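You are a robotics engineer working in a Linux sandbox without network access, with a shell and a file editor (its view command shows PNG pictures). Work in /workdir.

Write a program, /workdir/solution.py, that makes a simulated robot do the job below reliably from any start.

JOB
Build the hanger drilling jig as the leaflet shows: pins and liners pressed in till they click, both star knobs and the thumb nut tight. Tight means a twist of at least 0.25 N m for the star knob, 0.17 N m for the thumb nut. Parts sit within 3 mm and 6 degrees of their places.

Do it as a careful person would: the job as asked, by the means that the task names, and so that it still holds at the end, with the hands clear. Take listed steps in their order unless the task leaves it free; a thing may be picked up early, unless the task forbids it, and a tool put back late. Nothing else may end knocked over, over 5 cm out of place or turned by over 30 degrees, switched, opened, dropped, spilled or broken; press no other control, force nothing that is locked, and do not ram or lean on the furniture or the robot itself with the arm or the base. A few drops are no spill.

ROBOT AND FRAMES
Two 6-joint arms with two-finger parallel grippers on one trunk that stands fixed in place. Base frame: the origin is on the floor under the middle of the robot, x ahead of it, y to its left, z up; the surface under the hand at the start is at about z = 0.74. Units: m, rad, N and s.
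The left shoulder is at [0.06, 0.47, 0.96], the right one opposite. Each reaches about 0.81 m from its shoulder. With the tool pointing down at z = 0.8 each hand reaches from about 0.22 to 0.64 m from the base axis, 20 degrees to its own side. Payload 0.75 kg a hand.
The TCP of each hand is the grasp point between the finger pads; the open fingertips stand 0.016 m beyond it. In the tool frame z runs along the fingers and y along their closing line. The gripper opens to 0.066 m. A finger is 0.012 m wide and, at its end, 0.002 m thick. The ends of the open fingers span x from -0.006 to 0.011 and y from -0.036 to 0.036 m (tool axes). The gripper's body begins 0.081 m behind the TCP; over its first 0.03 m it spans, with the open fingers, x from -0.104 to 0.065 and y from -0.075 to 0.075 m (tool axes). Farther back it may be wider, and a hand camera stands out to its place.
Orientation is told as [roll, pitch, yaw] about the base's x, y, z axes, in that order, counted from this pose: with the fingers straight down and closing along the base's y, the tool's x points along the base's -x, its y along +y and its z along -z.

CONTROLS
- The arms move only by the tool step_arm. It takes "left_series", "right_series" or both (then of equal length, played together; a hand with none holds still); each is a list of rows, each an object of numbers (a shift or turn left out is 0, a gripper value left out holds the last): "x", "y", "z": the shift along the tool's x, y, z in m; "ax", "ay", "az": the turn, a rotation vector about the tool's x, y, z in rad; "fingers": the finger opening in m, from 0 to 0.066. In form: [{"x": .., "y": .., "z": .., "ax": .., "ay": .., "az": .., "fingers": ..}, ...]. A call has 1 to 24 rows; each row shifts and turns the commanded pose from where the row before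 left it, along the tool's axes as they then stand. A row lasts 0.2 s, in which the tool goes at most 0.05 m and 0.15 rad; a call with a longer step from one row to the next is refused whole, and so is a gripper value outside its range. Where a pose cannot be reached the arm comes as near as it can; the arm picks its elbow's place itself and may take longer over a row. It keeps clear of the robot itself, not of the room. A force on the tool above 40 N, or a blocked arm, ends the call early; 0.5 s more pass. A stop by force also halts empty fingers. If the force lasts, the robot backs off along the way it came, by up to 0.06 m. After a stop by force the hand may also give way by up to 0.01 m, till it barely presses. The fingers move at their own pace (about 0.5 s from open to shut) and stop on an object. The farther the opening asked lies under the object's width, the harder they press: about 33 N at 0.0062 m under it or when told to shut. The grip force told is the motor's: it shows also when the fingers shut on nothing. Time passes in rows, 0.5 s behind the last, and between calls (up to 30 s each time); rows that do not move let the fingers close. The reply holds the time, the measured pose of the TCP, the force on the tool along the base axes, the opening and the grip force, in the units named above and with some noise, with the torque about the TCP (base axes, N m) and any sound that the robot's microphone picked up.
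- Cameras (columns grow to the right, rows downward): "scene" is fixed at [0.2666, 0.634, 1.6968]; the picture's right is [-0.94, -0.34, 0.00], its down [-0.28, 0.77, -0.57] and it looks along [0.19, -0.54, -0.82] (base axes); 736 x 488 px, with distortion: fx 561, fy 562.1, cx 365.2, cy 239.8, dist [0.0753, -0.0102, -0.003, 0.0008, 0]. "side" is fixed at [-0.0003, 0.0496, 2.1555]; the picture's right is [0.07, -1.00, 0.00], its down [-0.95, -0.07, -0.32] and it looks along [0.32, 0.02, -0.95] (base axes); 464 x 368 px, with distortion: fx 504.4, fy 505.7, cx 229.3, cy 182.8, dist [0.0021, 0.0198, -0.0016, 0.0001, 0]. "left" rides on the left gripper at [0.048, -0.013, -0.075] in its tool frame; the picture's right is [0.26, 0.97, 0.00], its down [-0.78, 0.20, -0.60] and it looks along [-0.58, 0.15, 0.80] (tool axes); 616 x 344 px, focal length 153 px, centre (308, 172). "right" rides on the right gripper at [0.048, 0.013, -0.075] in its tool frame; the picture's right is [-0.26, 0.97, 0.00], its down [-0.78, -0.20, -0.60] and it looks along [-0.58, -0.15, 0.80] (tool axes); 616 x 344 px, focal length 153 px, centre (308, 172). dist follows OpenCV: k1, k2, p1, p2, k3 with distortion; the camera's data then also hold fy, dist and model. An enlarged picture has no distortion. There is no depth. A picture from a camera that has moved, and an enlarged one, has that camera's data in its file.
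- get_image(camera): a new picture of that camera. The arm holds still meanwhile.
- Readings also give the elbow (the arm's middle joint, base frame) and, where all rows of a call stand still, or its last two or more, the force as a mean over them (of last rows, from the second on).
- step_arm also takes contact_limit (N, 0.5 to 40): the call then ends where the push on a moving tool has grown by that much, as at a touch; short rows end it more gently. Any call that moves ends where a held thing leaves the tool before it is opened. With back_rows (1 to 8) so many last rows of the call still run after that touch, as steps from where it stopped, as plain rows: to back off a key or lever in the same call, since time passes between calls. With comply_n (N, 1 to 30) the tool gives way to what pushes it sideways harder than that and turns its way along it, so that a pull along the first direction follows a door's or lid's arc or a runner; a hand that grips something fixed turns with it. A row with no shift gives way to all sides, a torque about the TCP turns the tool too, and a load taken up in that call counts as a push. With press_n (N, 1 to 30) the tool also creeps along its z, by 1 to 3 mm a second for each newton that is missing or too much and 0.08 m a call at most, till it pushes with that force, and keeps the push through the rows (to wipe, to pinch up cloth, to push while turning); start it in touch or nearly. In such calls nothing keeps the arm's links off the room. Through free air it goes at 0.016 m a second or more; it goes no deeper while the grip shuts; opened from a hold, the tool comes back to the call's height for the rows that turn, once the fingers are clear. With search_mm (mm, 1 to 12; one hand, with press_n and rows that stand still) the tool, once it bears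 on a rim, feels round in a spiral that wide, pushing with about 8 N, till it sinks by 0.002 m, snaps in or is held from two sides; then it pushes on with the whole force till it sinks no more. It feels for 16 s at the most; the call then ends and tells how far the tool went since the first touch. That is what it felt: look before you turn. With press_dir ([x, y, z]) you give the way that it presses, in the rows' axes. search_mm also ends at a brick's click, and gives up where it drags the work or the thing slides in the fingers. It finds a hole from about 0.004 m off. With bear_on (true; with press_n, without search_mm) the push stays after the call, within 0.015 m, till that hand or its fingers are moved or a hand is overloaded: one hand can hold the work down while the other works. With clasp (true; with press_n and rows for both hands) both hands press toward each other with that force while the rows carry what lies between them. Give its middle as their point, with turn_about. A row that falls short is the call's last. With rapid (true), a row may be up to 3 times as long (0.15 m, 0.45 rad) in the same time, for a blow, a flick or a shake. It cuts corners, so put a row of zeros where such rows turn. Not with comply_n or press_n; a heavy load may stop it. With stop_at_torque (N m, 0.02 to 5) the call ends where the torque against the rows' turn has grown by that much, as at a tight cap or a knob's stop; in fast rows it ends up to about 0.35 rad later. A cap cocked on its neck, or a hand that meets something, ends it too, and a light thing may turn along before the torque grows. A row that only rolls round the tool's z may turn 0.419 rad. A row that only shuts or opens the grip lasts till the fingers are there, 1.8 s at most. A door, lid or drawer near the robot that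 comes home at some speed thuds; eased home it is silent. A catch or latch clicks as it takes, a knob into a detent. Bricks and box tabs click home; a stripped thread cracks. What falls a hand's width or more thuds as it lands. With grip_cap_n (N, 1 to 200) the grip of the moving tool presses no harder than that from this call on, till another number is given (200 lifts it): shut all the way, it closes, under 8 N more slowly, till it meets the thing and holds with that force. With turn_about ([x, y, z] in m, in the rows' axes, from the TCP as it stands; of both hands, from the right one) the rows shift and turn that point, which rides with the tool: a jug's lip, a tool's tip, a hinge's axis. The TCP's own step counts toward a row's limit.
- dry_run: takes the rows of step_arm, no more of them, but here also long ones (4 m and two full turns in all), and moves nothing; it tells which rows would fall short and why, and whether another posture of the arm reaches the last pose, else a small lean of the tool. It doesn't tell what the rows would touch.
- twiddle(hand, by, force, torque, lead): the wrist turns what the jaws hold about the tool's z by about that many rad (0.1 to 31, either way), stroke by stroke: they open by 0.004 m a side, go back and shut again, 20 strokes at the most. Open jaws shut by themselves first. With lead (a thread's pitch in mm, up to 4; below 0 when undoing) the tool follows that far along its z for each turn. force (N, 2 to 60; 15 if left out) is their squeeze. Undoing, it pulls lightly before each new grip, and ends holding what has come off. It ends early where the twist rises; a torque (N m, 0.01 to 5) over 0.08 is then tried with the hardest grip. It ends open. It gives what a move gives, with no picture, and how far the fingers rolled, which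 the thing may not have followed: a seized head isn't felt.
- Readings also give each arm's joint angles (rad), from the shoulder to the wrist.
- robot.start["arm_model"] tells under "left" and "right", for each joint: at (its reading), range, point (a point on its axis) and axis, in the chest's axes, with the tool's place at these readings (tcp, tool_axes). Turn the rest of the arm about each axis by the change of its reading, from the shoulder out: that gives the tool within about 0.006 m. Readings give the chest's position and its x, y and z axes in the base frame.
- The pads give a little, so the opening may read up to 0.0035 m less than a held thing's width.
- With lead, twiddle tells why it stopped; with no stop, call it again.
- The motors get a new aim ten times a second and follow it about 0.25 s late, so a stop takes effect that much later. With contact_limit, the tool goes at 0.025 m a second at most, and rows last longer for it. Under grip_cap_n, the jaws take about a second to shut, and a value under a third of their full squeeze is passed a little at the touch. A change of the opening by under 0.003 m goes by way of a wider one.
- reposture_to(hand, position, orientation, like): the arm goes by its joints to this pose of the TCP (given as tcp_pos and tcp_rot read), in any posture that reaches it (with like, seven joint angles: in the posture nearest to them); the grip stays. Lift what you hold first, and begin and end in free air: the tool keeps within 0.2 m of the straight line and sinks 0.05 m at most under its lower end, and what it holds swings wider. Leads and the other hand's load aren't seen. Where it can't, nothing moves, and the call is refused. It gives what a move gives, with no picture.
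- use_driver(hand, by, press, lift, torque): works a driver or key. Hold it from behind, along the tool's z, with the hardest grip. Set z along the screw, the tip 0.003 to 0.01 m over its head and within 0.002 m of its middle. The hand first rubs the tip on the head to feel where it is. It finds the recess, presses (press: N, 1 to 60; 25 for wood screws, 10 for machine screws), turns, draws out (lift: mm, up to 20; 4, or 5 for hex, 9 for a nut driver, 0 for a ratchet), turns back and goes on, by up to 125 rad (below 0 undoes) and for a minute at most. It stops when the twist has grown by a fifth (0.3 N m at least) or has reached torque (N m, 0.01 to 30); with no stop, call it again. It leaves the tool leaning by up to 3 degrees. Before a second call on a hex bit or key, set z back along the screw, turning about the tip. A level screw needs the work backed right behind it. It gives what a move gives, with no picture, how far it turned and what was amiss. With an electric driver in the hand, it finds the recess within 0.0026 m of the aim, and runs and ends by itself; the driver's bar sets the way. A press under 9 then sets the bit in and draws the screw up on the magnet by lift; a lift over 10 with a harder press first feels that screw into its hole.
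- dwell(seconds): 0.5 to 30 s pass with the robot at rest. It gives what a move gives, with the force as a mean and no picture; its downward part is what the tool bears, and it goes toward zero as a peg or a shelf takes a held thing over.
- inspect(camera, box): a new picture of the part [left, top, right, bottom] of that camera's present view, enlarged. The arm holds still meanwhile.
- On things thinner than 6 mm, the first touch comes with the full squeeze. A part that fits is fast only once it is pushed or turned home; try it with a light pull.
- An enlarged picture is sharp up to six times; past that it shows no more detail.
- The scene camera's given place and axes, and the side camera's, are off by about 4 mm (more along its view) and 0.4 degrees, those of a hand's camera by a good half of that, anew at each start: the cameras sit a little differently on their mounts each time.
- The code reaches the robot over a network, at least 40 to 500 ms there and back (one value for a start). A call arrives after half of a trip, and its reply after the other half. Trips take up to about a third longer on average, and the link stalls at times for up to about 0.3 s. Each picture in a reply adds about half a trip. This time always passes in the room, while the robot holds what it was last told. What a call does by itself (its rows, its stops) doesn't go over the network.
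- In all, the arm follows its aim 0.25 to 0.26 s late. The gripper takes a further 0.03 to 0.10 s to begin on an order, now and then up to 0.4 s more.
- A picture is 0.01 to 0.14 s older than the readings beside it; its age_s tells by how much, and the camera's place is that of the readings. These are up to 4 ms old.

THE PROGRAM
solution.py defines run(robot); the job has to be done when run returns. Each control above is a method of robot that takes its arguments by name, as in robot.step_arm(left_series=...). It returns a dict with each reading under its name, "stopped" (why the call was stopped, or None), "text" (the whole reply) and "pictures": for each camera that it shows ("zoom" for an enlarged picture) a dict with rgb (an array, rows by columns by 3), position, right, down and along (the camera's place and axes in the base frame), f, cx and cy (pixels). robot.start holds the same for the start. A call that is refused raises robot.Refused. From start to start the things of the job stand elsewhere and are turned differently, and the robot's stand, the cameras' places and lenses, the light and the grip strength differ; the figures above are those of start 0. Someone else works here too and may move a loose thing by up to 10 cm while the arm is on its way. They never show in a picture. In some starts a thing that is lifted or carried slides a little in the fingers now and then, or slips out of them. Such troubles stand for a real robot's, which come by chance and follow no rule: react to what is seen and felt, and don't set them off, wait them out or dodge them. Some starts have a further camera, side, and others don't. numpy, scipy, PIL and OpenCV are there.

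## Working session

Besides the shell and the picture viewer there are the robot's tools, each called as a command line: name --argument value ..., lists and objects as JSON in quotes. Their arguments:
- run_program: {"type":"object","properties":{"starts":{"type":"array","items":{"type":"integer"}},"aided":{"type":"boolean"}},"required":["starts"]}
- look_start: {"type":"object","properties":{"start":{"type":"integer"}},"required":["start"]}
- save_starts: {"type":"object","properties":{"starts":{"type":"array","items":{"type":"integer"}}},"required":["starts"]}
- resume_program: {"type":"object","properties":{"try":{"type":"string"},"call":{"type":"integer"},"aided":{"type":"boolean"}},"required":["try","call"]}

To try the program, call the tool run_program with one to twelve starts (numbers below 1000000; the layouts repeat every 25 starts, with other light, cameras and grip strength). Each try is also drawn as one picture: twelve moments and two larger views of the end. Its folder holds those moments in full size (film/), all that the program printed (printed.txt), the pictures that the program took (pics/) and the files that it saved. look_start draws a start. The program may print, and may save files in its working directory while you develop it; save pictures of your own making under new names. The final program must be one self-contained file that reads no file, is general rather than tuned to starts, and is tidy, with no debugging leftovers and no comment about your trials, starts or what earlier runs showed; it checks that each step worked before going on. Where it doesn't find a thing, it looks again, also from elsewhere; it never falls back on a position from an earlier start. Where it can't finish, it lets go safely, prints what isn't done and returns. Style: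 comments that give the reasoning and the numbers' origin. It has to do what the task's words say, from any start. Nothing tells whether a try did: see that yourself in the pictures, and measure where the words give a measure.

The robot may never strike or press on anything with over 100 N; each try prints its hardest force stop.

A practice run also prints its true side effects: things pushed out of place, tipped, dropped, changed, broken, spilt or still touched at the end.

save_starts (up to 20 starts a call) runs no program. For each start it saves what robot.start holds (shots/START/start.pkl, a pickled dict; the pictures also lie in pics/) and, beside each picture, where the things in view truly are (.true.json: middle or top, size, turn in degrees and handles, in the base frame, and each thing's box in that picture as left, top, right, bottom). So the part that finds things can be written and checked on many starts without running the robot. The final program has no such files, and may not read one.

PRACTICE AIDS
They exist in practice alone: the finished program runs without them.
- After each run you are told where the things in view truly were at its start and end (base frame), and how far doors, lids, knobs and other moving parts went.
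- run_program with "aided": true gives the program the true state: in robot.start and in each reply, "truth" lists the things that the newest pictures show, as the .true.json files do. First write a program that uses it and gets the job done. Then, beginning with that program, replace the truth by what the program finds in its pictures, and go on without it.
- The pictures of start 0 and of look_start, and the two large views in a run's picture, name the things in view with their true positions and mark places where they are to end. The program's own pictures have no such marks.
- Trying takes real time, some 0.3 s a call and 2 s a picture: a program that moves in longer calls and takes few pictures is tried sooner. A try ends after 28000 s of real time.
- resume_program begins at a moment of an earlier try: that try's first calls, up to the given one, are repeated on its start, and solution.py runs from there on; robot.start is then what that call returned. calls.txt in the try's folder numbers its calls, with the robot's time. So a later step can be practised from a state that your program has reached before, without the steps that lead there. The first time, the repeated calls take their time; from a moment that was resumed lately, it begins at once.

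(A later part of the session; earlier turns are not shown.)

View /workdir/pics/sv_left.png

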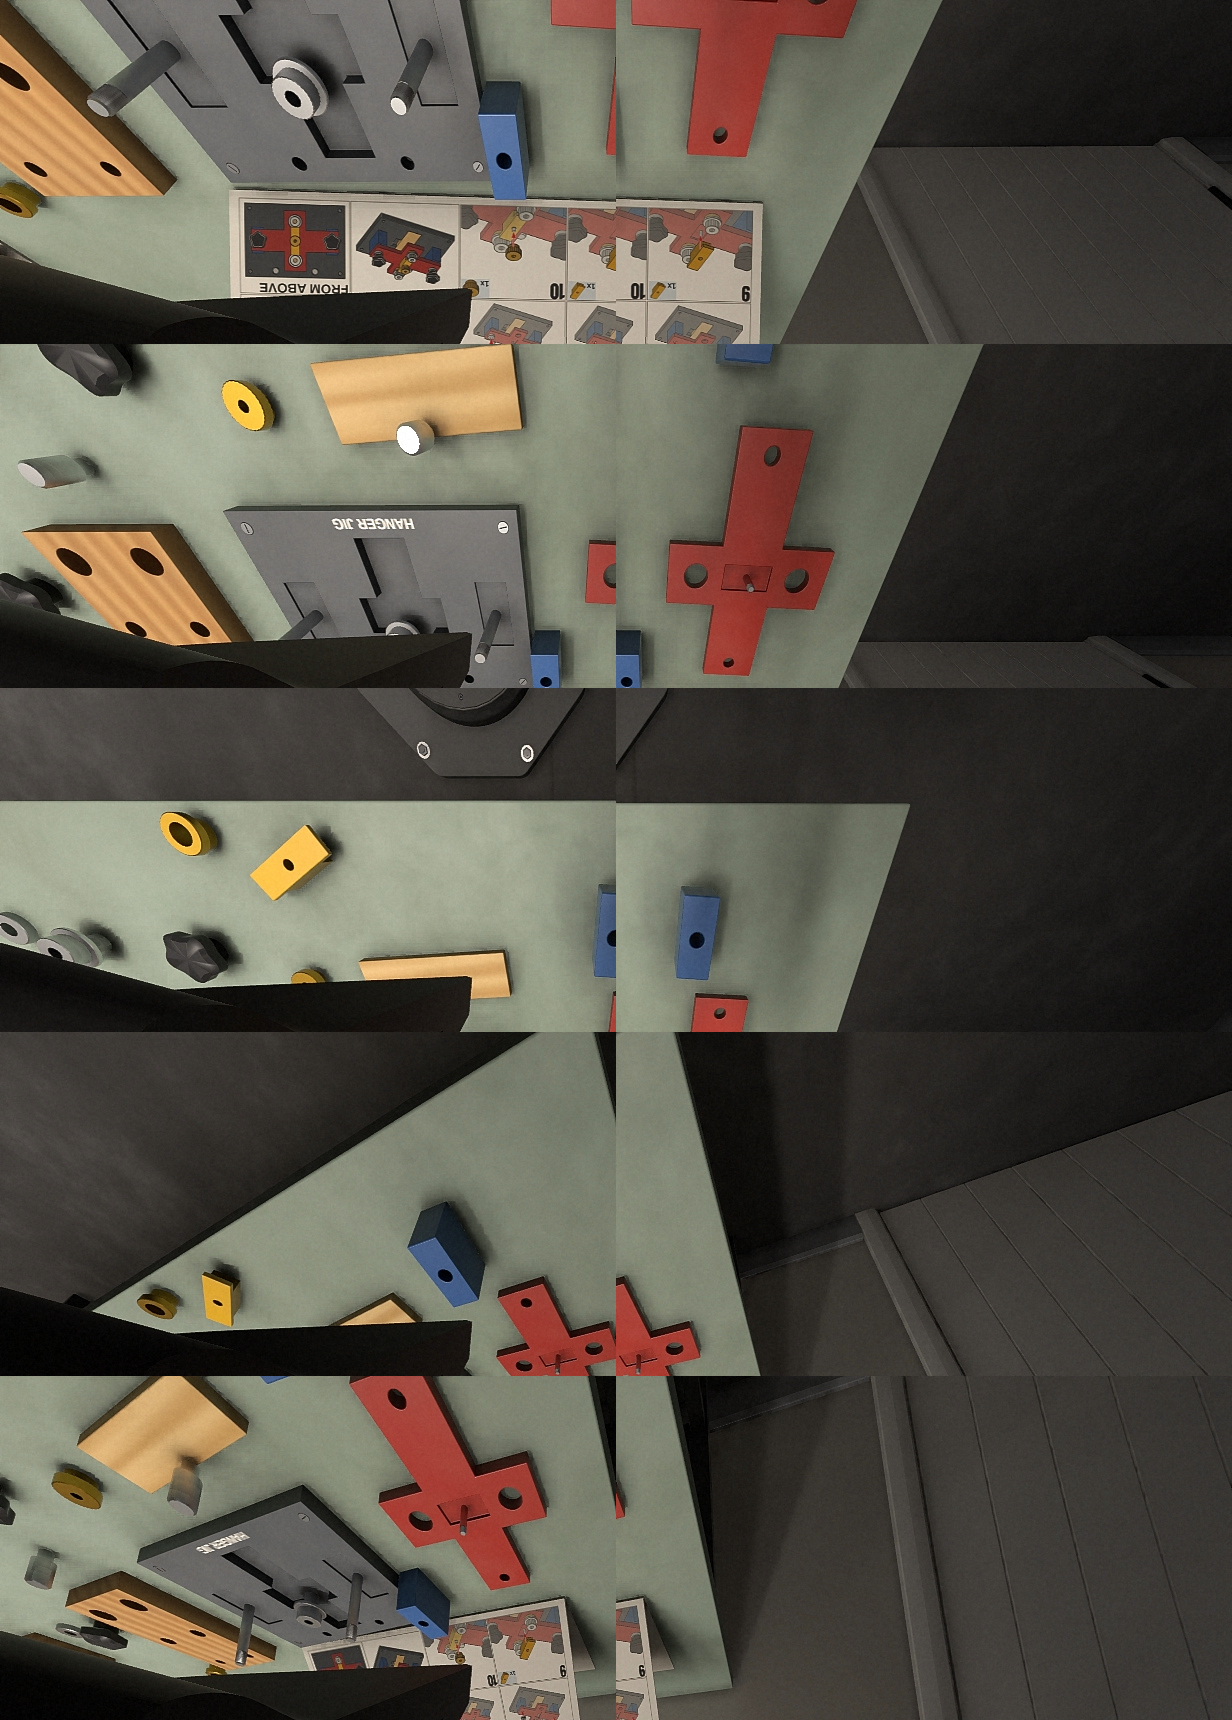

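View /workdir/pics/sv_right.png

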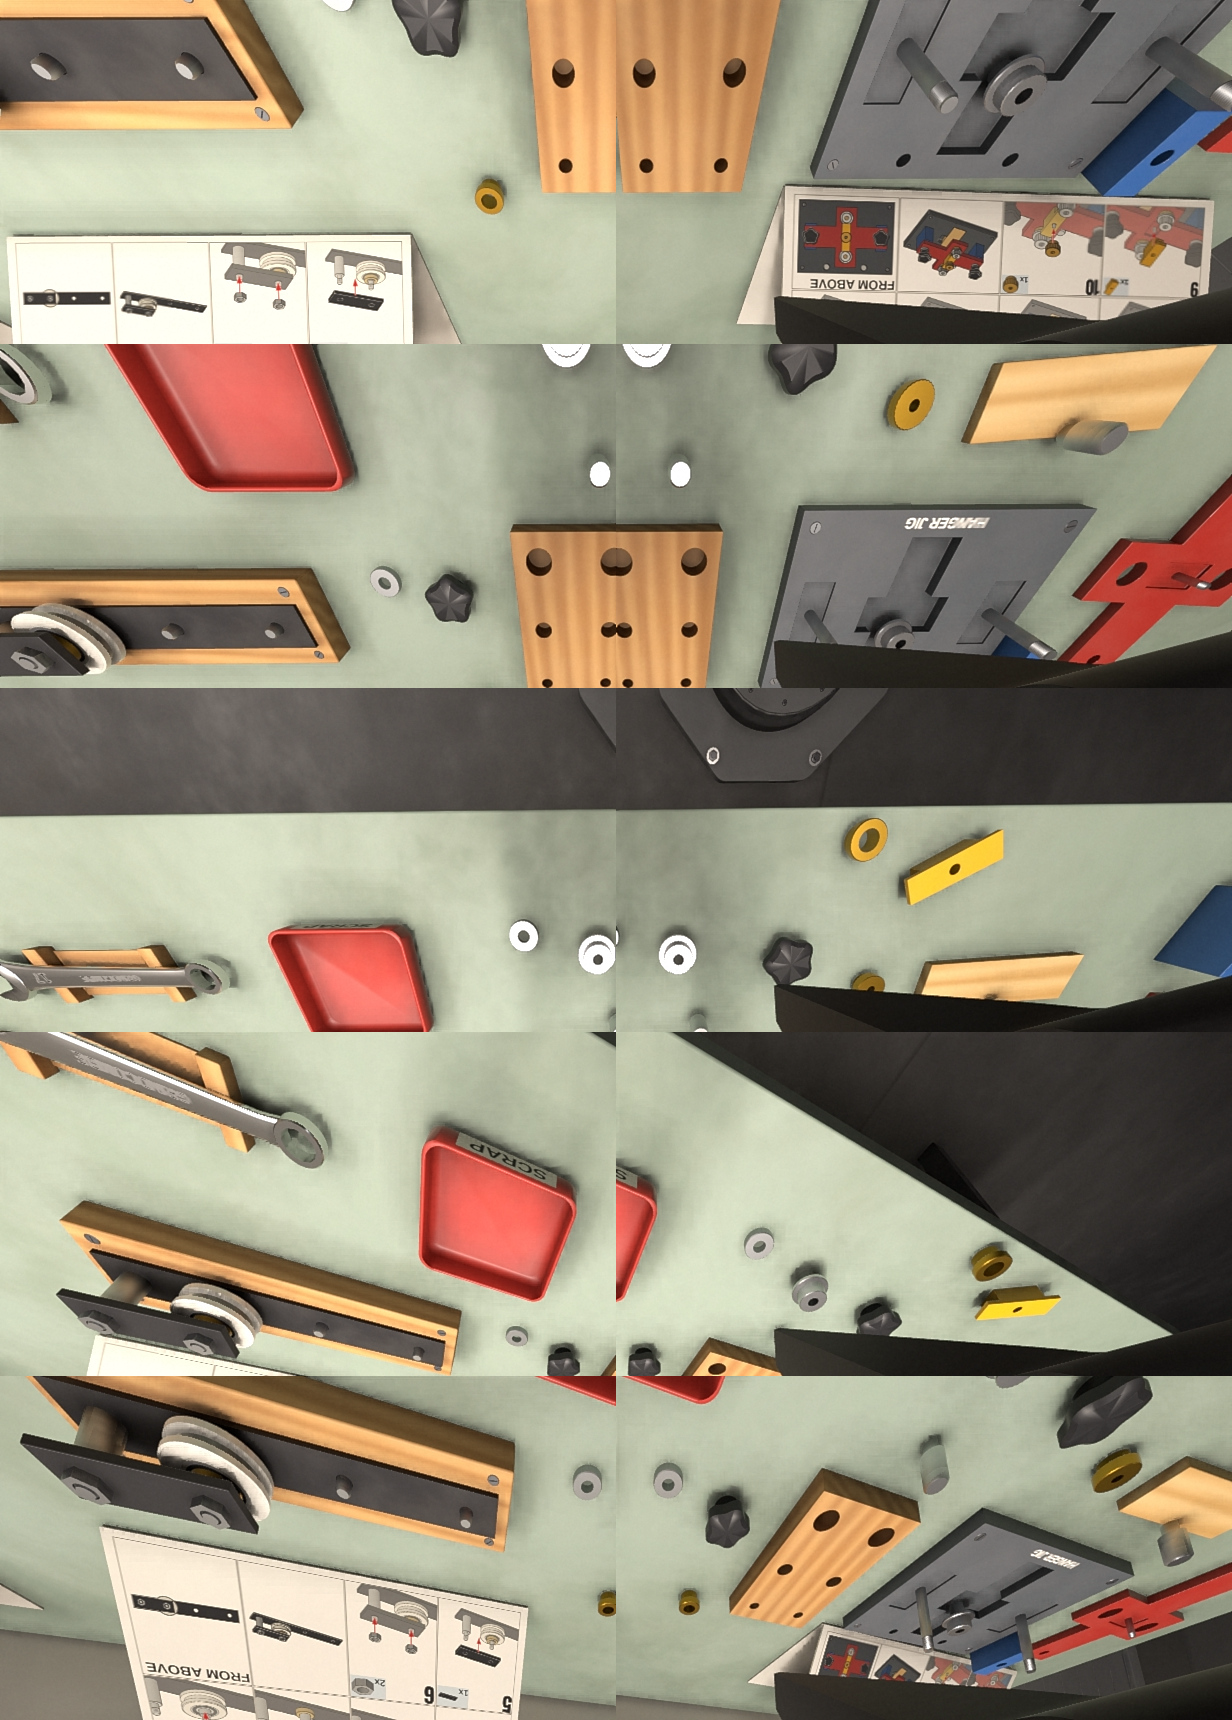

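run_program --starts '[100,101,104,105,106,107,108,109,111,112,113,115]' --aided true

```text
start 100: the program ran to its end; ended at 70 s after 66 calls; force stops 0; side effects: none; picture: runs/033_start100/film.png
truly, at the start (base frame, m): backing strip middle [0.374, 0.149, 0.746], turned 105.0 degrees; guide plate middle [0.585, 0.393, 0.758], turned 172.0 degrees; riser block middle [0.379, 0.369, 0.764], turned -1.0 degrees; thick washer middle [0.341, -0.191, 0.744], turned -39.0 degrees; drill bushing middle [0.685, -0.151, 0.756], turned -58.0 degrees; riser block middle [0.449, 0.238, 0.764], turned -5.0 degrees; thick washer middle [0.471, 0.107, 0.744], turned -178.0 degrees; drill bushing middle [0.553, -0.25, 0.758], turned 35.0 degrees; keeper bar middle [0.521, -0.019, 0.751], turned 94.0 degrees; stop pin middle [0.686, 0.212, 0.76], turned 21.0 degrees; star knob middle [0.399, -0.116, 0.754], turned 56.0 degrees; brass liner middle [0.427, -0.03, 0.75], turned -120.0 degrees; stop pin middle [0.492, -0.205, 0.76], turned 67.0 degrees; star knob middle [0.348, -0.05, 0.754], turned -97.0 degrees; brass liner middle [0.613, -0.19, 0.75], turned -50.0 degrees; thumb nut middle [0.409, 0.038, 0.749], turned -148.0 degrees
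truly, at the end (base frame, m): backing strip middle [0.374, 0.149, 0.746], turned 105.0 degrees; guide plate middle [0.585, 0.393, 0.758], turned 172.0 degrees; riser block middle [0.379, 0.369, 0.764], turned -1.0 degrees; thick washer middle [0.341, -0.191, 0.744], turned -39.0 degrees; drill bushing middle [0.685, -0.151, 0.756], turned -58.0 degrees; riser block middle [0.449, 0.238, 0.764], turned -5.0 degrees; thick washer middle [0.471, 0.107, 0.744], turned -178.0 degrees; drill bushing middle [0.553, -0.25, 0.758], turned 35.0 degrees; keeper bar middle [0.521, -0.019, 0.751], turned 94.0 degrees; stop pin middle [0.686, 0.212, 0.76], turned 21.0 degrees; star knob middle [0.399, -0.116, 0.754], turned 56.0 degrees; brass liner middle [0.427, -0.03, 0.75], turned -120.0 degrees; stop pin middle [0.492, -0.205, 0.76], turned 67.0 degrees; star knob middle [0.348, -0.05, 0.754], turned -97.0 degrees; brass liner middle [0.613, -0.19, 0.75], turned -50.0 degrees; thumb nut middle [0.409, 0.038, 0.749], turned -148.0 degrees
   4.4 base [570.  127.4 738.6   0.1   0.4   0.2] 0.8006518627287905
   8.6 sight left [ 2.6 -4.4  4.8  1.5 -1.8 -1.8] 0.86 1574
  11.6 sight left [-0.9  1.  -0.2  0.2 -0.   0.1] 0.84 1720
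  15.4 sight left [-0.4 -3.2  0.7 -0.  -0.2  0. ] 0.88 1501
  18.9 sight left [ 0.3 -0.8  0.9  0.2  0.1  0.1] 0.85 1351
  21.3 sight left [-1.1  0.3  0.2 -0.2  0.2 -0. ] 0.85 1441
  23.7 sight left [-0.2 -0.2 -0.2  0.   0.   0. ] 0.86 1389
  25.7 sight left [-0.  -0.  -0.1  0.1  0.1  0.1] 0.85 1453
  28.4 sight left [ 1.5  0.7  0.8 -0.1 -0.2 -0.1] 0.85 1427
  28.4 errors [-12.7   2.4   2.7  35.3   8.6  10.2   0.5   6.9  -1.3  -2.8  -2.2   1.5  -2.8   0.8   3.4  -0.3   1.7  -0.1  -1.2  -4.8  -2.3] misfit 0.63
  42.4 sight right [-14.2 -14.7  -4.7   0.5   3.3  -1.1] 0.87 1559
  45.6 sight right [0.  0.6 0.8 0.  0.1 0.1] 0.88 1628
  49.1 sight right [ 0.2 -3.  -0.1  0.   0.3  0.1] 0.85 1590
  52.1 sight right [ 1.2 -0.6  0.2 -0.2 -0.1  0.1] 0.86 992
  54.5 sight right [ 0.3  0.3  0.1  0.  -0.2  0. ] 0.87 1555
  56.8 sight right [-1.3 -0.8 -0.2 -0.2  0.  -0. ] 0.86 917
  58.6 sight right [ 0.5  0.3 -0.   0.1 -0.2  0. ] 0.86 1546
  60.8 sight right [ 0.5 -0.1  0.1  0.1 -0.1 -0.1] 0.85 1567
  60.8 errors [ 14.5   3.5  -8.7 -48.3 -29.6  -7.7  -5.6   8.2  -1.2   0.8   4.    1.8  -2.   -2.    3.2   2.3   4.1   0.2   0.8  -3.1   3.1] misfit 0.52
  69.8 real seconds 108

start 101: the program ran to its end; ended at 79 s after 66 calls; force stops 0; side effects: none; picture: runs/033_start101/film.png
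truly, at the start (base frame, m): backing strip middle [0.332, 0.113, 0.746], turned 26.0 degrees; guide plate middle [0.501, 0.412, 0.758], turned -4.0 degrees; riser block middle [0.314, 0.473, 0.764], turned -64.0 degrees; thick washer middle [0.364, 0.231, 0.744], turned -80.0 degrees; drill bushing middle [0.641, -0.08, 0.758], turned -83.0 degrees; riser block middle [0.313, 0.304, 0.764], turned 49.0 degrees; thick washer middle [0.566, -0.16, 0.744], turned 49.0 degrees; drill bushing middle [0.441, -0.157, 0.758], turned 29.0 degrees; keeper bar middle [0.293, -0.104, 0.751], turned -165.0 degrees; stop pin middle [0.491, -0.19, 0.76], turned -56.0 degrees; star knob middle [0.665, -0.207, 0.754], turned -69.0 degrees; brass liner middle [0.634, 0.064, 0.752], turned 86.0 degrees; stop pin middle [0.505, 0.017, 0.748], turned -1.0 degrees; star knob middle [0.373, -0.055, 0.754], turned -103.0 degrees; brass liner middle [0.28, -0.006, 0.75], turned 162.0 degrees; thumb nut middle [0.418, 0.027, 0.749], turned -29.0 degrees
truly, at the end (base frame, m): backing strip middle [0.332, 0.113, 0.746], turned 26.0 degrees; guide plate middle [0.501, 0.412, 0.758], turned -4.0 degrees; riser block middle [0.314, 0.473, 0.764], turned -64.0 degrees; thick washer middle [0.364, 0.231, 0.744], turned -80.0 degrees; drill bushing middle [0.641, -0.08, 0.758], turned -83.0 degrees; riser block middle [0.313, 0.304, 0.764], turned 49.0 degrees; thick washer middle [0.566, -0.16, 0.744], turned 49.0 degrees; drill bushing middle [0.441, -0.157, 0.758], turned 29.0 degrees; keeper bar middle [0.293, -0.104, 0.751], turned -165.0 degrees; stop pin middle [0.491, -0.19, 0.76], turned -56.0 degrees; star knob middle [0.665, -0.207, 0.754], turned -69.0 degrees; brass liner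 middle [0.634, 0.064, 0.752], turned 86.0 degrees; stop pin middle [0.505, 0.017, 0.748], turned -1.0 degrees; star knob middle [0.373, -0.055, 0.754], turned -103.0 degrees; brass liner middle [0.28, -0.006, 0.75], turned 162.0 degrees; thumb nut middle [0.418, 0.027, 0.749], turned -29.0 degrees
   5.0 base [516.6 167.7 738.6   0.1   0.2  -0.5] 0.5043557821377194
   9.0 sight left [ 6.1  0.3 -0.7 -1.8  1.   3.7] 0.83 1627
  12.7 sight left [-0.1  0.3 -1.1  0.   0.1 -0. ] 0.82 1718
  16.8 sight left [ 0.3  2.   3.3 -0.2 -0.5  0.1] 0.85 1552
  20.6 sight left [-1.1  0.1 -0.1  0.1 -0.   0. ] 0.85 1359
  23.2 sight left [-0.6  0.6  0.1 -0.1  0.1 -0. ] 0.82 1447
  25.9 sight left [-0.  -0.2  0.3  0.   0.   0.1] 0.83 1395
  28.3 sight left [-1.2 -0.   0.1  0.2  0.2  0.1] 0.83 1517
  30.9 sight left [-0.1  0.1 -0.1  0.  -0.2  0. ] 0.83 1438
  30.9 errors [ 10.9   1.6   0.1  -8.4  -0.1 -54.7   0.    2.3  -0.4   2.   -2.   -1.3   1.6  -3.2  -2.9   0.6   1.8   0.8   2.6   0.7   2.9] misfit 0.50
  47.0 sight right [ 8.2 -1.8 -1.6  0.2  0.9 -2.9] 0.88 1602
  50.5 sight right [-1.9 -0.2 -0.5  0.2  0.2  0.2] 0.88 1583
  54.4 sight right [ 1.3 -0.3  0.7 -0.1 -0.  -0. ] 0.86 1645
  57.7 sight right [ 0.5 -0.3  0.6 -0.  -0.1 -0. ] 0.87 960
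  60.3 sight right [ 0.5 -0.7 -0.3 -0.1 -0.1  0. ] 0.87 1488
  62.8 sight right [-0.7 -0.4 -0.1 -0.1 -0.   0. ] 0.87 963
  64.7 sight right [ 0.1 -0.3 -1.2 -0.1 -0.1  0.1] 0.88 1548
  67.2 sight right [-0.6  0.7 -0.2  0.  -0.   0.1] 0.86 1527
  67.2 errors [-12.4  -2.1  -5.5   8.8   3.1 -69.9 -11.3   1.   -2.4   4.1   4.6  -1.5  -0.2   0.5   0.7  -2.2  -0.5  -0.6   0.3   1.3   0.9] misfit 0.49
  77.8 real seconds 118

start 104: the program ran to its end; ended at 93 s after 66 calls; force stops 0; side effects: none; picture: runs/033_start104/film.png
truly, at the start (base frame, m): backing strip middle [0.348, 0.108, 0.746], turned -35.0 degrees; guide plate middle [0.533, 0.348, 0.758], turned 123.0 degrees; riser block middle [0.334, 0.244, 0.764], turned -170.0 degrees; thick washer middle [0.566, -0.282, 0.744], turned -26.0 degrees; drill bushing middle [0.677, -0.217, 0.758], turned 98.0 degrees; riser block middle [0.325, 0.377, 0.764], turned -36.0 degrees; thick washer middle [0.389, -0.19, 0.744], turned 105.0 degrees; drill bushing middle [0.609, -0.088, 0.758], turned 82.0 degrees; keeper bar middle [0.335, -0.115, 0.751], turned 69.0 degrees; stop pin middle [0.496, -0.082, 0.748], turned 0.0 degrees; star knob middle [0.3, -0.179, 0.754], turned 16.0 degrees; brass liner middle [0.622, 0.095, 0.75], turned 3.0 degrees; stop pin middle [0.595, -0.233, 0.76], turned -86.0 degrees; star knob middle [0.297, -0.265, 0.754], turned 161.0 degrees; brass liner middle [0.357, -0.259, 0.75], turned -70.0 degrees; thumb nut middle [0.434, -0.25, 0.749], turned -111.0 degrees
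truly, at the end (base frame, m): backing strip middle [0.348, 0.108, 0.746], turned -35.0 degrees; guide plate middle [0.533, 0.348, 0.758], turned 123.0 degrees; riser block middle [0.334, 0.244, 0.764], turned -170.0 degrees; thick washer middle [0.566, -0.282, 0.744], turned -26.0 degrees; drill bushing middle [0.677, -0.217, 0.758], turned 98.0 degrees; riser block middle [0.325, 0.377, 0.764], turned -36.0 degrees; thick washer middle [0.389, -0.19, 0.744], turned 105.0 degrees; drill bushing middle [0.609, -0.088, 0.758], turned 82.0 degrees; keeper bar middle [0.335, -0.115, 0.751], turned 69.0 degrees; stop pin middle [0.496, -0.082, 0.748], turned 0.0 degrees; star knob middle [0.3, -0.179, 0.754], turned 16.0 degrees; brass liner middle [0.622, 0.095, 0.75], turned 3.0 degrees; stop pin middle [0.595, -0.233, 0.76], turned -86.0 degrees; star knob middle [0.297, -0.265, 0.754], turned 161.0 degrees; brass liner middle [0.357, -0.259, 0.75], turned -70.0 degrees; thumb nut middle [0.434, -0.25, 0.749], turned -111.0 degrees
   5.0 base [523.9  65.8 744.4  -0.1   0.1   0.1] 0.8156631631740527
   9.3 sight left [-12.9  -5.9   5.1  -3.4   2.4   2.1] 0.79 1529
  13.4 sight left [ 0.6  0.8  3.8  0.2 -0.1  0.3] 0.79 1685
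  17.9 sight left [ 1.4 -1.3  1.5 -0.1 -0.4  0.2] 0.81 1572
  21.7 sight left [-0.6 -0.5  0.4  0.   0.3 -0. ] 0.80 1401
  24.6 sight left [ 0.2  0.2  0.3 -0.   0.  -0.1] 0.74 1539
  27.6 sight left [-0.4 -0.4  0.3 -0.1 -0.1  0. ] 0.78 1426
  30.2 sight left [-0.4  0.4  0.5  0.   0.   0.1] 0.77 1485
  34.5 sight left [ 0.1 -0.6  0.4 -0.1 -0.1 -0.2] 0.75 1541
  34.5 errors [ 18.   -3.8   8.3 -73.7   1.5  -0.3   4.1  -8.1  -1.2   3.3   0.1  -2.2  -0.5   1.6   2.    3.5   1.   -0.2   0.8  -5.8  -2.1] misfit 0.54
  54.7 sight right [-10.1   9.8   2.2   0.4   0.5   2. ] 0.86 1583
  58.8 sight right [ 1.3 -0.2  1.1 -0.2 -0.3 -0.3] 0.89 1635
  62.8 sight right [-1.  -0.7 -0.1  0.1 -0.2 -0. ] 0.88 1514
  66.3 sight right [-0.9  0.9 -0.   0.   0.2  0.1] 0.88 1234
  69.2 sight right [-0.4 -0.3  0.5  0.1  0.  -0. ] 0.88 1400
  72.1 sight right [-0.1  0.1  0.4 -0.   0.1  0. ] 0.87 1288
  74.4 sight right [ 0.1 -0.1 -0.8  0.  -0.   0. ] 0.87 1644
  77.7 sight right [-0.1  0.2  0.1 -0.  -0.1  0. ] 0.87 1590
  77.7 errors [ 13.2   0.2   8.8 -33.4  -3.8  55.9   8.   -5.3  -0.9   1.7  -4.1   1.6   0.9  -1.2  -0.2   0.1   0.6   0.6   1.7  -0.7   2.1] misfit 0.36
  91.8 real seconds 123

start 105: the program ran to its end; ended at 76 s after 66 calls; force stops 0; side effects: none; picture: runs/033_start105/film.png
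truly, at the start (base frame, m): backing strip middle [0.325, 0.023, 0.746], turned 122.0 degrees; guide plate middle [0.515, 0.215, 0.758], turned 2.0 degrees; riser block middle [0.343, 0.264, 0.764], turned -147.0 degrees; thick washer middle [0.657, -0.321, 0.744], turned -49.0 degrees; drill bushing middle [0.381, -0.086, 0.758], turned -161.0 degrees; riser block middle [0.344, 0.182, 0.764], turned 109.0 degrees; thick washer middle [0.656, -0.14, 0.744], turned 76.0 degrees; drill bushing middle [0.464, -0.16, 0.758], turned -77.0 degrees; keeper bar middle [0.331, -0.374, 0.751], turned 72.0 degrees; stop pin middle [0.518, -0.292, 0.772], turned 32.0 degrees; star knob middle [0.301, -0.208, 0.754], turned 180.0 degrees; brass liner middle [0.354, -0.144, 0.75], turned 164.0 degrees; stop pin middle [0.293, -0.313, 0.76], turned -131.0 degrees; star knob middle [0.436, -0.385, 0.754], turned -2.0 degrees; brass liner middle [0.622, -0.05, 0.75], turned 18.0 degrees; thumb nut middle [0.393, -0.305, 0.749], turned 123.0 degrees
truly, at the end (base frame, m): backing strip middle [0.325, 0.023, 0.746], turned 122.0 degrees; guide plate middle [0.515, 0.215, 0.758], turned 2.0 degrees; riser block middle [0.343, 0.264, 0.764], turned -147.0 degrees; thick washer middle [0.657, -0.321, 0.744], turned -49.0 degrees; drill bushing middle [0.381, -0.086, 0.758], turned -161.0 degrees; riser block middle [0.344, 0.182, 0.764], turned 109.0 degrees; thick washer middle [0.656, -0.14, 0.744], turned 76.0 degrees; drill bushing middle [0.464, -0.16, 0.758], turned -77.0 degrees; keeper bar middle [0.331, -0.374, 0.751], turned 72.0 degrees; stop pin middle [0.518, -0.292, 0.772], turned 32.0 degrees; star knob middle [0.301, -0.208, 0.754], turned 180.0 degrees; brass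 liner middle [0.354, -0.144, 0.75], turned 164.0 degrees; stop pin middle [0.293, -0.313, 0.76], turned -131.0 degrees; star knob middle [0.436, -0.385, 0.754], turned -2.0 degrees; brass liner middle [0.622, -0.05, 0.75], turned 18.0 degrees; thumb nut middle [0.393, -0.305, 0.749], turned 123.0 degrees
   4.3 base [520.3 -24.2 744.1   0.3   0.1   0.1] 0.7784216163817675
   8.2 sight left [ -5.9 -13.7   5.   -3.8   3.1   4. ] 0.79 1617
  11.6 sight left [-0.6  2.2  0.1  0.1  0.   0.2] 0.81 1630
  15.4 sight left [-1.7 -0.1 -0.3 -0.1 -0.2  0.1] 0.79 1629
  18.5 sight left [-2.5  0.9  0.4  0.1  0.3  0.1] 0.82 1261
  21.0 sight left [ 0.2 -0.2 -0.2 -0.1 -0.  -0.2] 0.79 1415
  23.8 sight left [-0.4  1.4 -0.2  0.2 -0.1 -0.1] 0.78 1326
  25.7 sight left [-0.6 -0.6  0.7  0.   0.1  0.1] 0.77 1547
  28.5 sight left [ 0.2  0.1  0.3 -0.  -0.   0.1] 0.76 1614
  28.5 errors [ 15.2   3.5  -9.1 -65.5  18.6 -50.7   0.2   0.9  -2.7  -1.1   2.2  -1.8   0.7  -1.7   0.3   2.5  -2.2   0.6  -0.1   1.2   1. ] misfit 0.79
  44.2 sight right [-12.  -14.3  -9.6   0.8   4.3  -3.1] 0.87 1538
  47.7 sight right [ 1.4  0.2 -0.1  0.1  0.1  0. ] 0.87 1654
  51.1 sight right [-1.2  0.6 -1.8 -0.2 -0.  -0. ] 0.87 1513
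  54.2 sight right [ 1.3 -1.8  0.3  0.1 -0.2 -0. ] 0.83 1509
  56.8 sight right [-0.8 -0.   0.2  0.   0.1  0. ] 0.87 1404
  59.3 sight right [ 0.3  0.2  0.3 -0.   0.  -0. ] 0.85 1312
  61.4 sight right [-0.2  0.9  0.3  0.2 -0.1  0.1] 0.88 1504
  64.4 sight right [ 0.9 -1.9 -0.7 -0.2 -0.2 -0.2] 0.87 1562
  64.4 errors [ 18.6  -3.1   3.3 -55.5 -43.5 -20.8  -6.1   6.9  -1.1  -4.3   1.5   2.3  -1.1  -0.   -3.8  -5.8  -3.4  -0.2   3.7  -0.3   2.8] misfit 0.76
  75.1 real seconds 107

start 106: the program ran to its end; ended at 98 s after 66 calls; force stops 0; side effects: none; picture: runs/033_start106/film.png
truly, at the start (base frame, m): backing strip middle [0.309, -0.084, 0.746], turned 156.0 degrees; guide plate middle [0.539, 0.233, 0.758], turned -2.0 degrees; riser block middle [0.305, 0.254, 0.764], turned -71.0 degrees; thick washer middle [0.286, -0.334, 0.744], turned -107.0 degrees; drill bushing middle [0.563, -0.17, 0.756], turned 104.0 degrees; riser block middle [0.393, 0.192, 0.764], turned -166.0 degrees; thick washer middle [0.409, -0.158, 0.744], turned 91.0 degrees; drill bushing middle [0.329, -0.26, 0.758], turned 166.0 degrees; keeper bar middle [0.319, 0.171, 0.751], turned -176.0 degrees; stop pin middle [0.555, -0.024, 0.766], turned 164.0 degrees; star knob middle [0.557, -0.395, 0.754], turned -161.0 degrees; brass liner middle [0.619, -0.123, 0.75], turned 11.0 degrees; stop pin middle [0.384, -0.196, 0.748], turned 146.0 degrees; star knob middle [0.349, -0.337, 0.754], turned -145.0 degrees; brass liner middle [0.368, -0.087, 0.75], turned -174.0 degrees; thumb nut middle [0.395, -0.223, 0.749], turned 61.0 degrees
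truly, at the end (base frame, m): backing strip middle [0.309, -0.084, 0.746], turned 156.0 degrees; guide plate middle [0.539, 0.233, 0.758], turned -2.0 degrees; riser block middle [0.305, 0.254, 0.764], turned -71.0 degrees; thick washer middle [0.286, -0.334, 0.744], turned -107.0 degrees; drill bushing middle [0.563, -0.17, 0.756], turned 104.0 degrees; riser block middle [0.393, 0.192, 0.764], turned -166.0 degrees; thick washer middle [0.409, -0.158, 0.744], turned 91.0 degrees; drill bushing middle [0.329, -0.26, 0.758], turned 166.0 degrees; keeper bar middle [0.319, 0.171, 0.751], turned -176.0 degrees; stop pin middle [0.555, -0.024, 0.766], turned 164.0 degrees; star knob middle [0.557, -0.395, 0.754], turned -161.0 degrees; brass liner middle [0.619, -0.123, 0.75], turned 11.0 degrees; stop pin middle [0.384, -0.196, 0.748], turned 146.0 degrees; star knob middle [0.349, -0.337, 0.754], turned -145.0 degrees; brass liner middle [0.368, -0.087, 0.75], turned -174.0 degrees; thumb nut middle [0.395, -0.223, 0.749], turned 61.0 degrees
   4.7 base [528.7 -29.5 739.5  -0.1  -0.3   0.2] 0.7804597102500542
   9.3 sight left [-8.8 17.7 -0.7  3.6 -0.6 -3.2] 0.84 1568
  13.4 sight left [-0.5  0.6  1.5  0.1  0.   0.1] 0.85 1638
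  17.9 sight left [-1.8 -3.9  0.4 -0.1 -0.4  0.1] 0.85 1622
  21.6 sight left [0.4 1.  0.2 0.4 0.1 0.1] 0.85 1185
  24.8 sight left [-0.4 -0.8 -0.6 -0.2  0.2 -0.1] 0.82 1448
  28.0 sight left [-0.3  0.7 -0.2  0.2  0.  -0.1] 0.83 1312
  30.8 sight left [-0.4 -0.2 -0.2  0.1  0.  -0.1] 0.84 1469
  34.2 sight left [ 0.7  0.3  0.4 -0.1 -0.2  0.1] 0.80 1584
  34.2 errors [-13.1   0.4   2.   33.4 -38.9  41.2  -1.5   0.5  -0.9  -3.   -1.    1.6  -1.3   0.3   7.4  -1.2   0.7  -0.3   1.1  -0.5   0.5] misfit 0.58
  55.6 sight right [-1.4  2.2  4.3 -1.3 -3.1  2. ] 0.81 1604
  59.9 sight right [ 0.9 -0.8  2.3 -0.3 -0.3 -0.4] 0.85 1666
  64.4 sight right [ 0.1 -0.6 -0.  -0.  -0.   0. ] 0.85 1510
  68.3 sight right [-0.3  0.4 -0.3  0.   0.1 -0. ] 0.80 1489
  71.6 sight right [-0.3 -0.   0.4  0.1  0.   0. ] 0.82 1446
  74.7 sight right [-0.   0.6  0.4  0.  -0.  -0. ] 0.82 1373
  77.3 sight right [-0.3  0.4 -0.4  0.2 -0.2  0. ] 0.84 1555
  80.6 sight right [ 3.3 -0.4  2.8  0.2 -0.3 -0.1] 0.82 1574
  80.6 errors [ -6.2   4.1   5.4  37.3  22.6  25.4  16.3  -3.3   0.4   7.4  -1.   -0.8  -0.4  -0.7   1.1   0.5   1.8   0.3  -6.4 -19.6  -6. ] misfit 0.74
  96.0 real seconds 129

start 107: the program ran to its end; ended at 88 s after 66 calls; force stops 0; side effects: none; picture: runs/033_start107/film.png
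truly, at the start (base frame, m): backing strip middle [0.337, 0.137, 0.746], turned 148.0 degrees; guide plate middle [0.561, 0.267, 0.758], turned -78.0 degrees; riser block middle [0.295, 0.268, 0.764], turned 37.0 degrees; thick washer middle [0.344, 0.037, 0.744], turned -31.0 degrees; drill bushing middle [0.625, -0.027, 0.758], turned 11.0 degrees; riser block middle [0.437, 0.218, 0.764], turned -9.0 degrees; thick washer middle [0.334, -0.123, 0.744], turned 167.0 degrees; drill bushing middle [0.301, -0.179, 0.758], turned 93.0 degrees; keeper bar middle [0.358, -0.044, 0.751], turned -19.0 degrees; stop pin middle [0.387, -0.318, 0.76], turned -62.0 degrees; star knob middle [0.317, -0.269, 0.754], turned -45.0 degrees; brass liner middle [0.331, 0.114, 0.762], turned -157.0 degrees; stop pin middle [0.658, -0.302, 0.76], turned -75.0 degrees; star knob middle [0.405, -0.246, 0.754], turned 8.0 degrees; brass liner middle [0.569, -0.279, 0.752], turned -33.0 degrees; thumb nut middle [0.384, -0.137, 0.749], turned -146.0 degrees
truly, at the end (base frame, m): backing strip middle [0.337, 0.137, 0.746], turned 148.0 degrees; guide plate middle [0.561, 0.267, 0.758], turned -78.0 degrees; riser block middle [0.295, 0.268, 0.764], turned 37.0 degrees; thick washer middle [0.344, 0.037, 0.744], turned -31.0 degrees; drill bushing middle [0.625, -0.027, 0.758], turned 11.0 degrees; riser block middle [0.437, 0.218, 0.764], turned -9.0 degrees; thick washer middle [0.334, -0.123, 0.744], turned 167.0 degrees; drill bushing middle [0.301, -0.179, 0.758], turned 93.0 degrees; keeper bar middle [0.358, -0.044, 0.751], turned -19.0 degrees; stop pin middle [0.387, -0.318, 0.76], turned -62.0 degrees; star knob middle [0.317, -0.269, 0.754], turned -45.0 degrees;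 brass liner middle [0.331, 0.114, 0.762], turned -157.0 degrees; stop pin middle [0.658, -0.302, 0.76], turned -75.0 degrees; star knob middle [0.405, -0.246, 0.754], turned 8.0 degrees; brass liner middle [0.569, -0.279, 0.752], turned -33.0 degrees; thumb nut middle [0.384, -0.137, 0.749], turned -146.0 degrees
   5.0 base [513.1  27.7 743.7   0.1   0.2  -0.2] 0.8189107146603152
   9.3 sight left [ 5.1 -8.6  0.5 -0.3  0.5 -1.1] 0.84 1665
  13.1 sight left [-0.1  1.4 -2.2  0.2 -0.1  0.2] 0.84 1644
  17.1 sight left [ 0.6  0.1  0.7  0.1 -0.2 -0. ] 0.84 1625
  21.0 sight left [-0.3 -0.5  0.7  0.1  0.1  0.1] 0.82 1373
  24.0 sight left [ 0.  -0.1 -0.2 -0.1 -0.  -0. ] 0.81 1446
  26.9 sight left [ 0.1 -0.5 -0.3 -0.1 -0.2  0. ] 0.79 1519
  29.3 sight left [-0.3  0.4 -0.1  0.1  0.   0.1] 0.82 1515
  32.4 sight left [ 0.3 -0.5  0.3 -0.2 -0.1 -0. ] 0.80 1558
  32.4 errors [ 11.    1.7  -4.5 -29.1  -0.6  40.6  -7.9   8.   -1.1   1.    0.6  -1.3   0.3   0.4  -0.    2.4   0.6  -0.4   1.   -0.6   0.3] misfit 0.42
  51.4 sight right [17.6 -8.4  4.4 -1.6 -3.3  2.2] 0.85 1671
  55.2 sight right [ 0.4 -0.6  0.8  0.2  0.   0. ] 0.87 1629
  59.1 sight right [ 1.8 -0.  -1.4 -0.3 -0.  -0.2] 0.86 1500
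  62.4 sight right [-0.1 -0.3 -0.5 -0.   0.1  0. ] 0.85 1353
  65.4 sight right [-0.  -0.3  0.3 -0.1 -0.   0. ] 0.84 1398
  68.2 sight right [-0.3 -0.   0.4 -0.1  0.   0. ] 0.85 1292
  70.5 sight right [-0.6  0.4 -0.7  0.2 -0.2  0.1] 0.85 1585
  73.4 sight right [ 1.5 -1.1 -0.2 -0.  -0.1 -0.2] 0.84 1606
  73.4 errors [-11.9   2.1  -8.1  42.4  29.2  24.2  -3.1   5.3  -1.3   5.7   3.   -1.4  -1.    2.    1.3  -1.9  -1.8  -0.1   0.7   1.5   2.2] misfit 0.77
  86.4 real seconds 115

start 108: the program ran to its end; ended at 81 s after 66 calls; force stops 0; side effects: none; picture: runs/033_start108/film.png
truly, at the start (base frame, m): backing strip middle [0.311, 0.166, 0.746], turned 23.0 degrees; guide plate middle [0.529, 0.213, 0.758], turned -24.0 degrees; riser block middle [0.501, 0.351, 0.764], turned -80.0 degrees; thick washer middle [0.518, -0.344, 0.744], turned -49.0 degrees; drill bushing middle [0.59, -0.338, 0.758], turned 174.0 degrees; riser block middle [0.316, 0.332, 0.764], turned -156.0 degrees; thick washer middle [0.289, -0.146, 0.744], turned 174.0 degrees; drill bushing middle [0.31, -0.261, 0.758], turned -100.0 degrees; keeper bar middle [0.356, -0.026, 0.751], turned -173.0 degrees; stop pin middle [0.491, 0.011, 0.766], turned -176.0 degrees; star knob middle [0.415, -0.32, 0.754], turned 124.0 degrees; brass liner middle [0.603, -0.282, 0.75], turned -94.0 degrees; stop pin middle [0.421, 0.032, 0.76], turned -64.0 degrees; star knob middle [0.706, -0.309, 0.754], turned -150.0 degrees; brass liner middle [0.439, -0.111, 0.75], turned -43.0 degrees; thumb nut middle [0.39, -0.138, 0.749], turned 15.0 degrees
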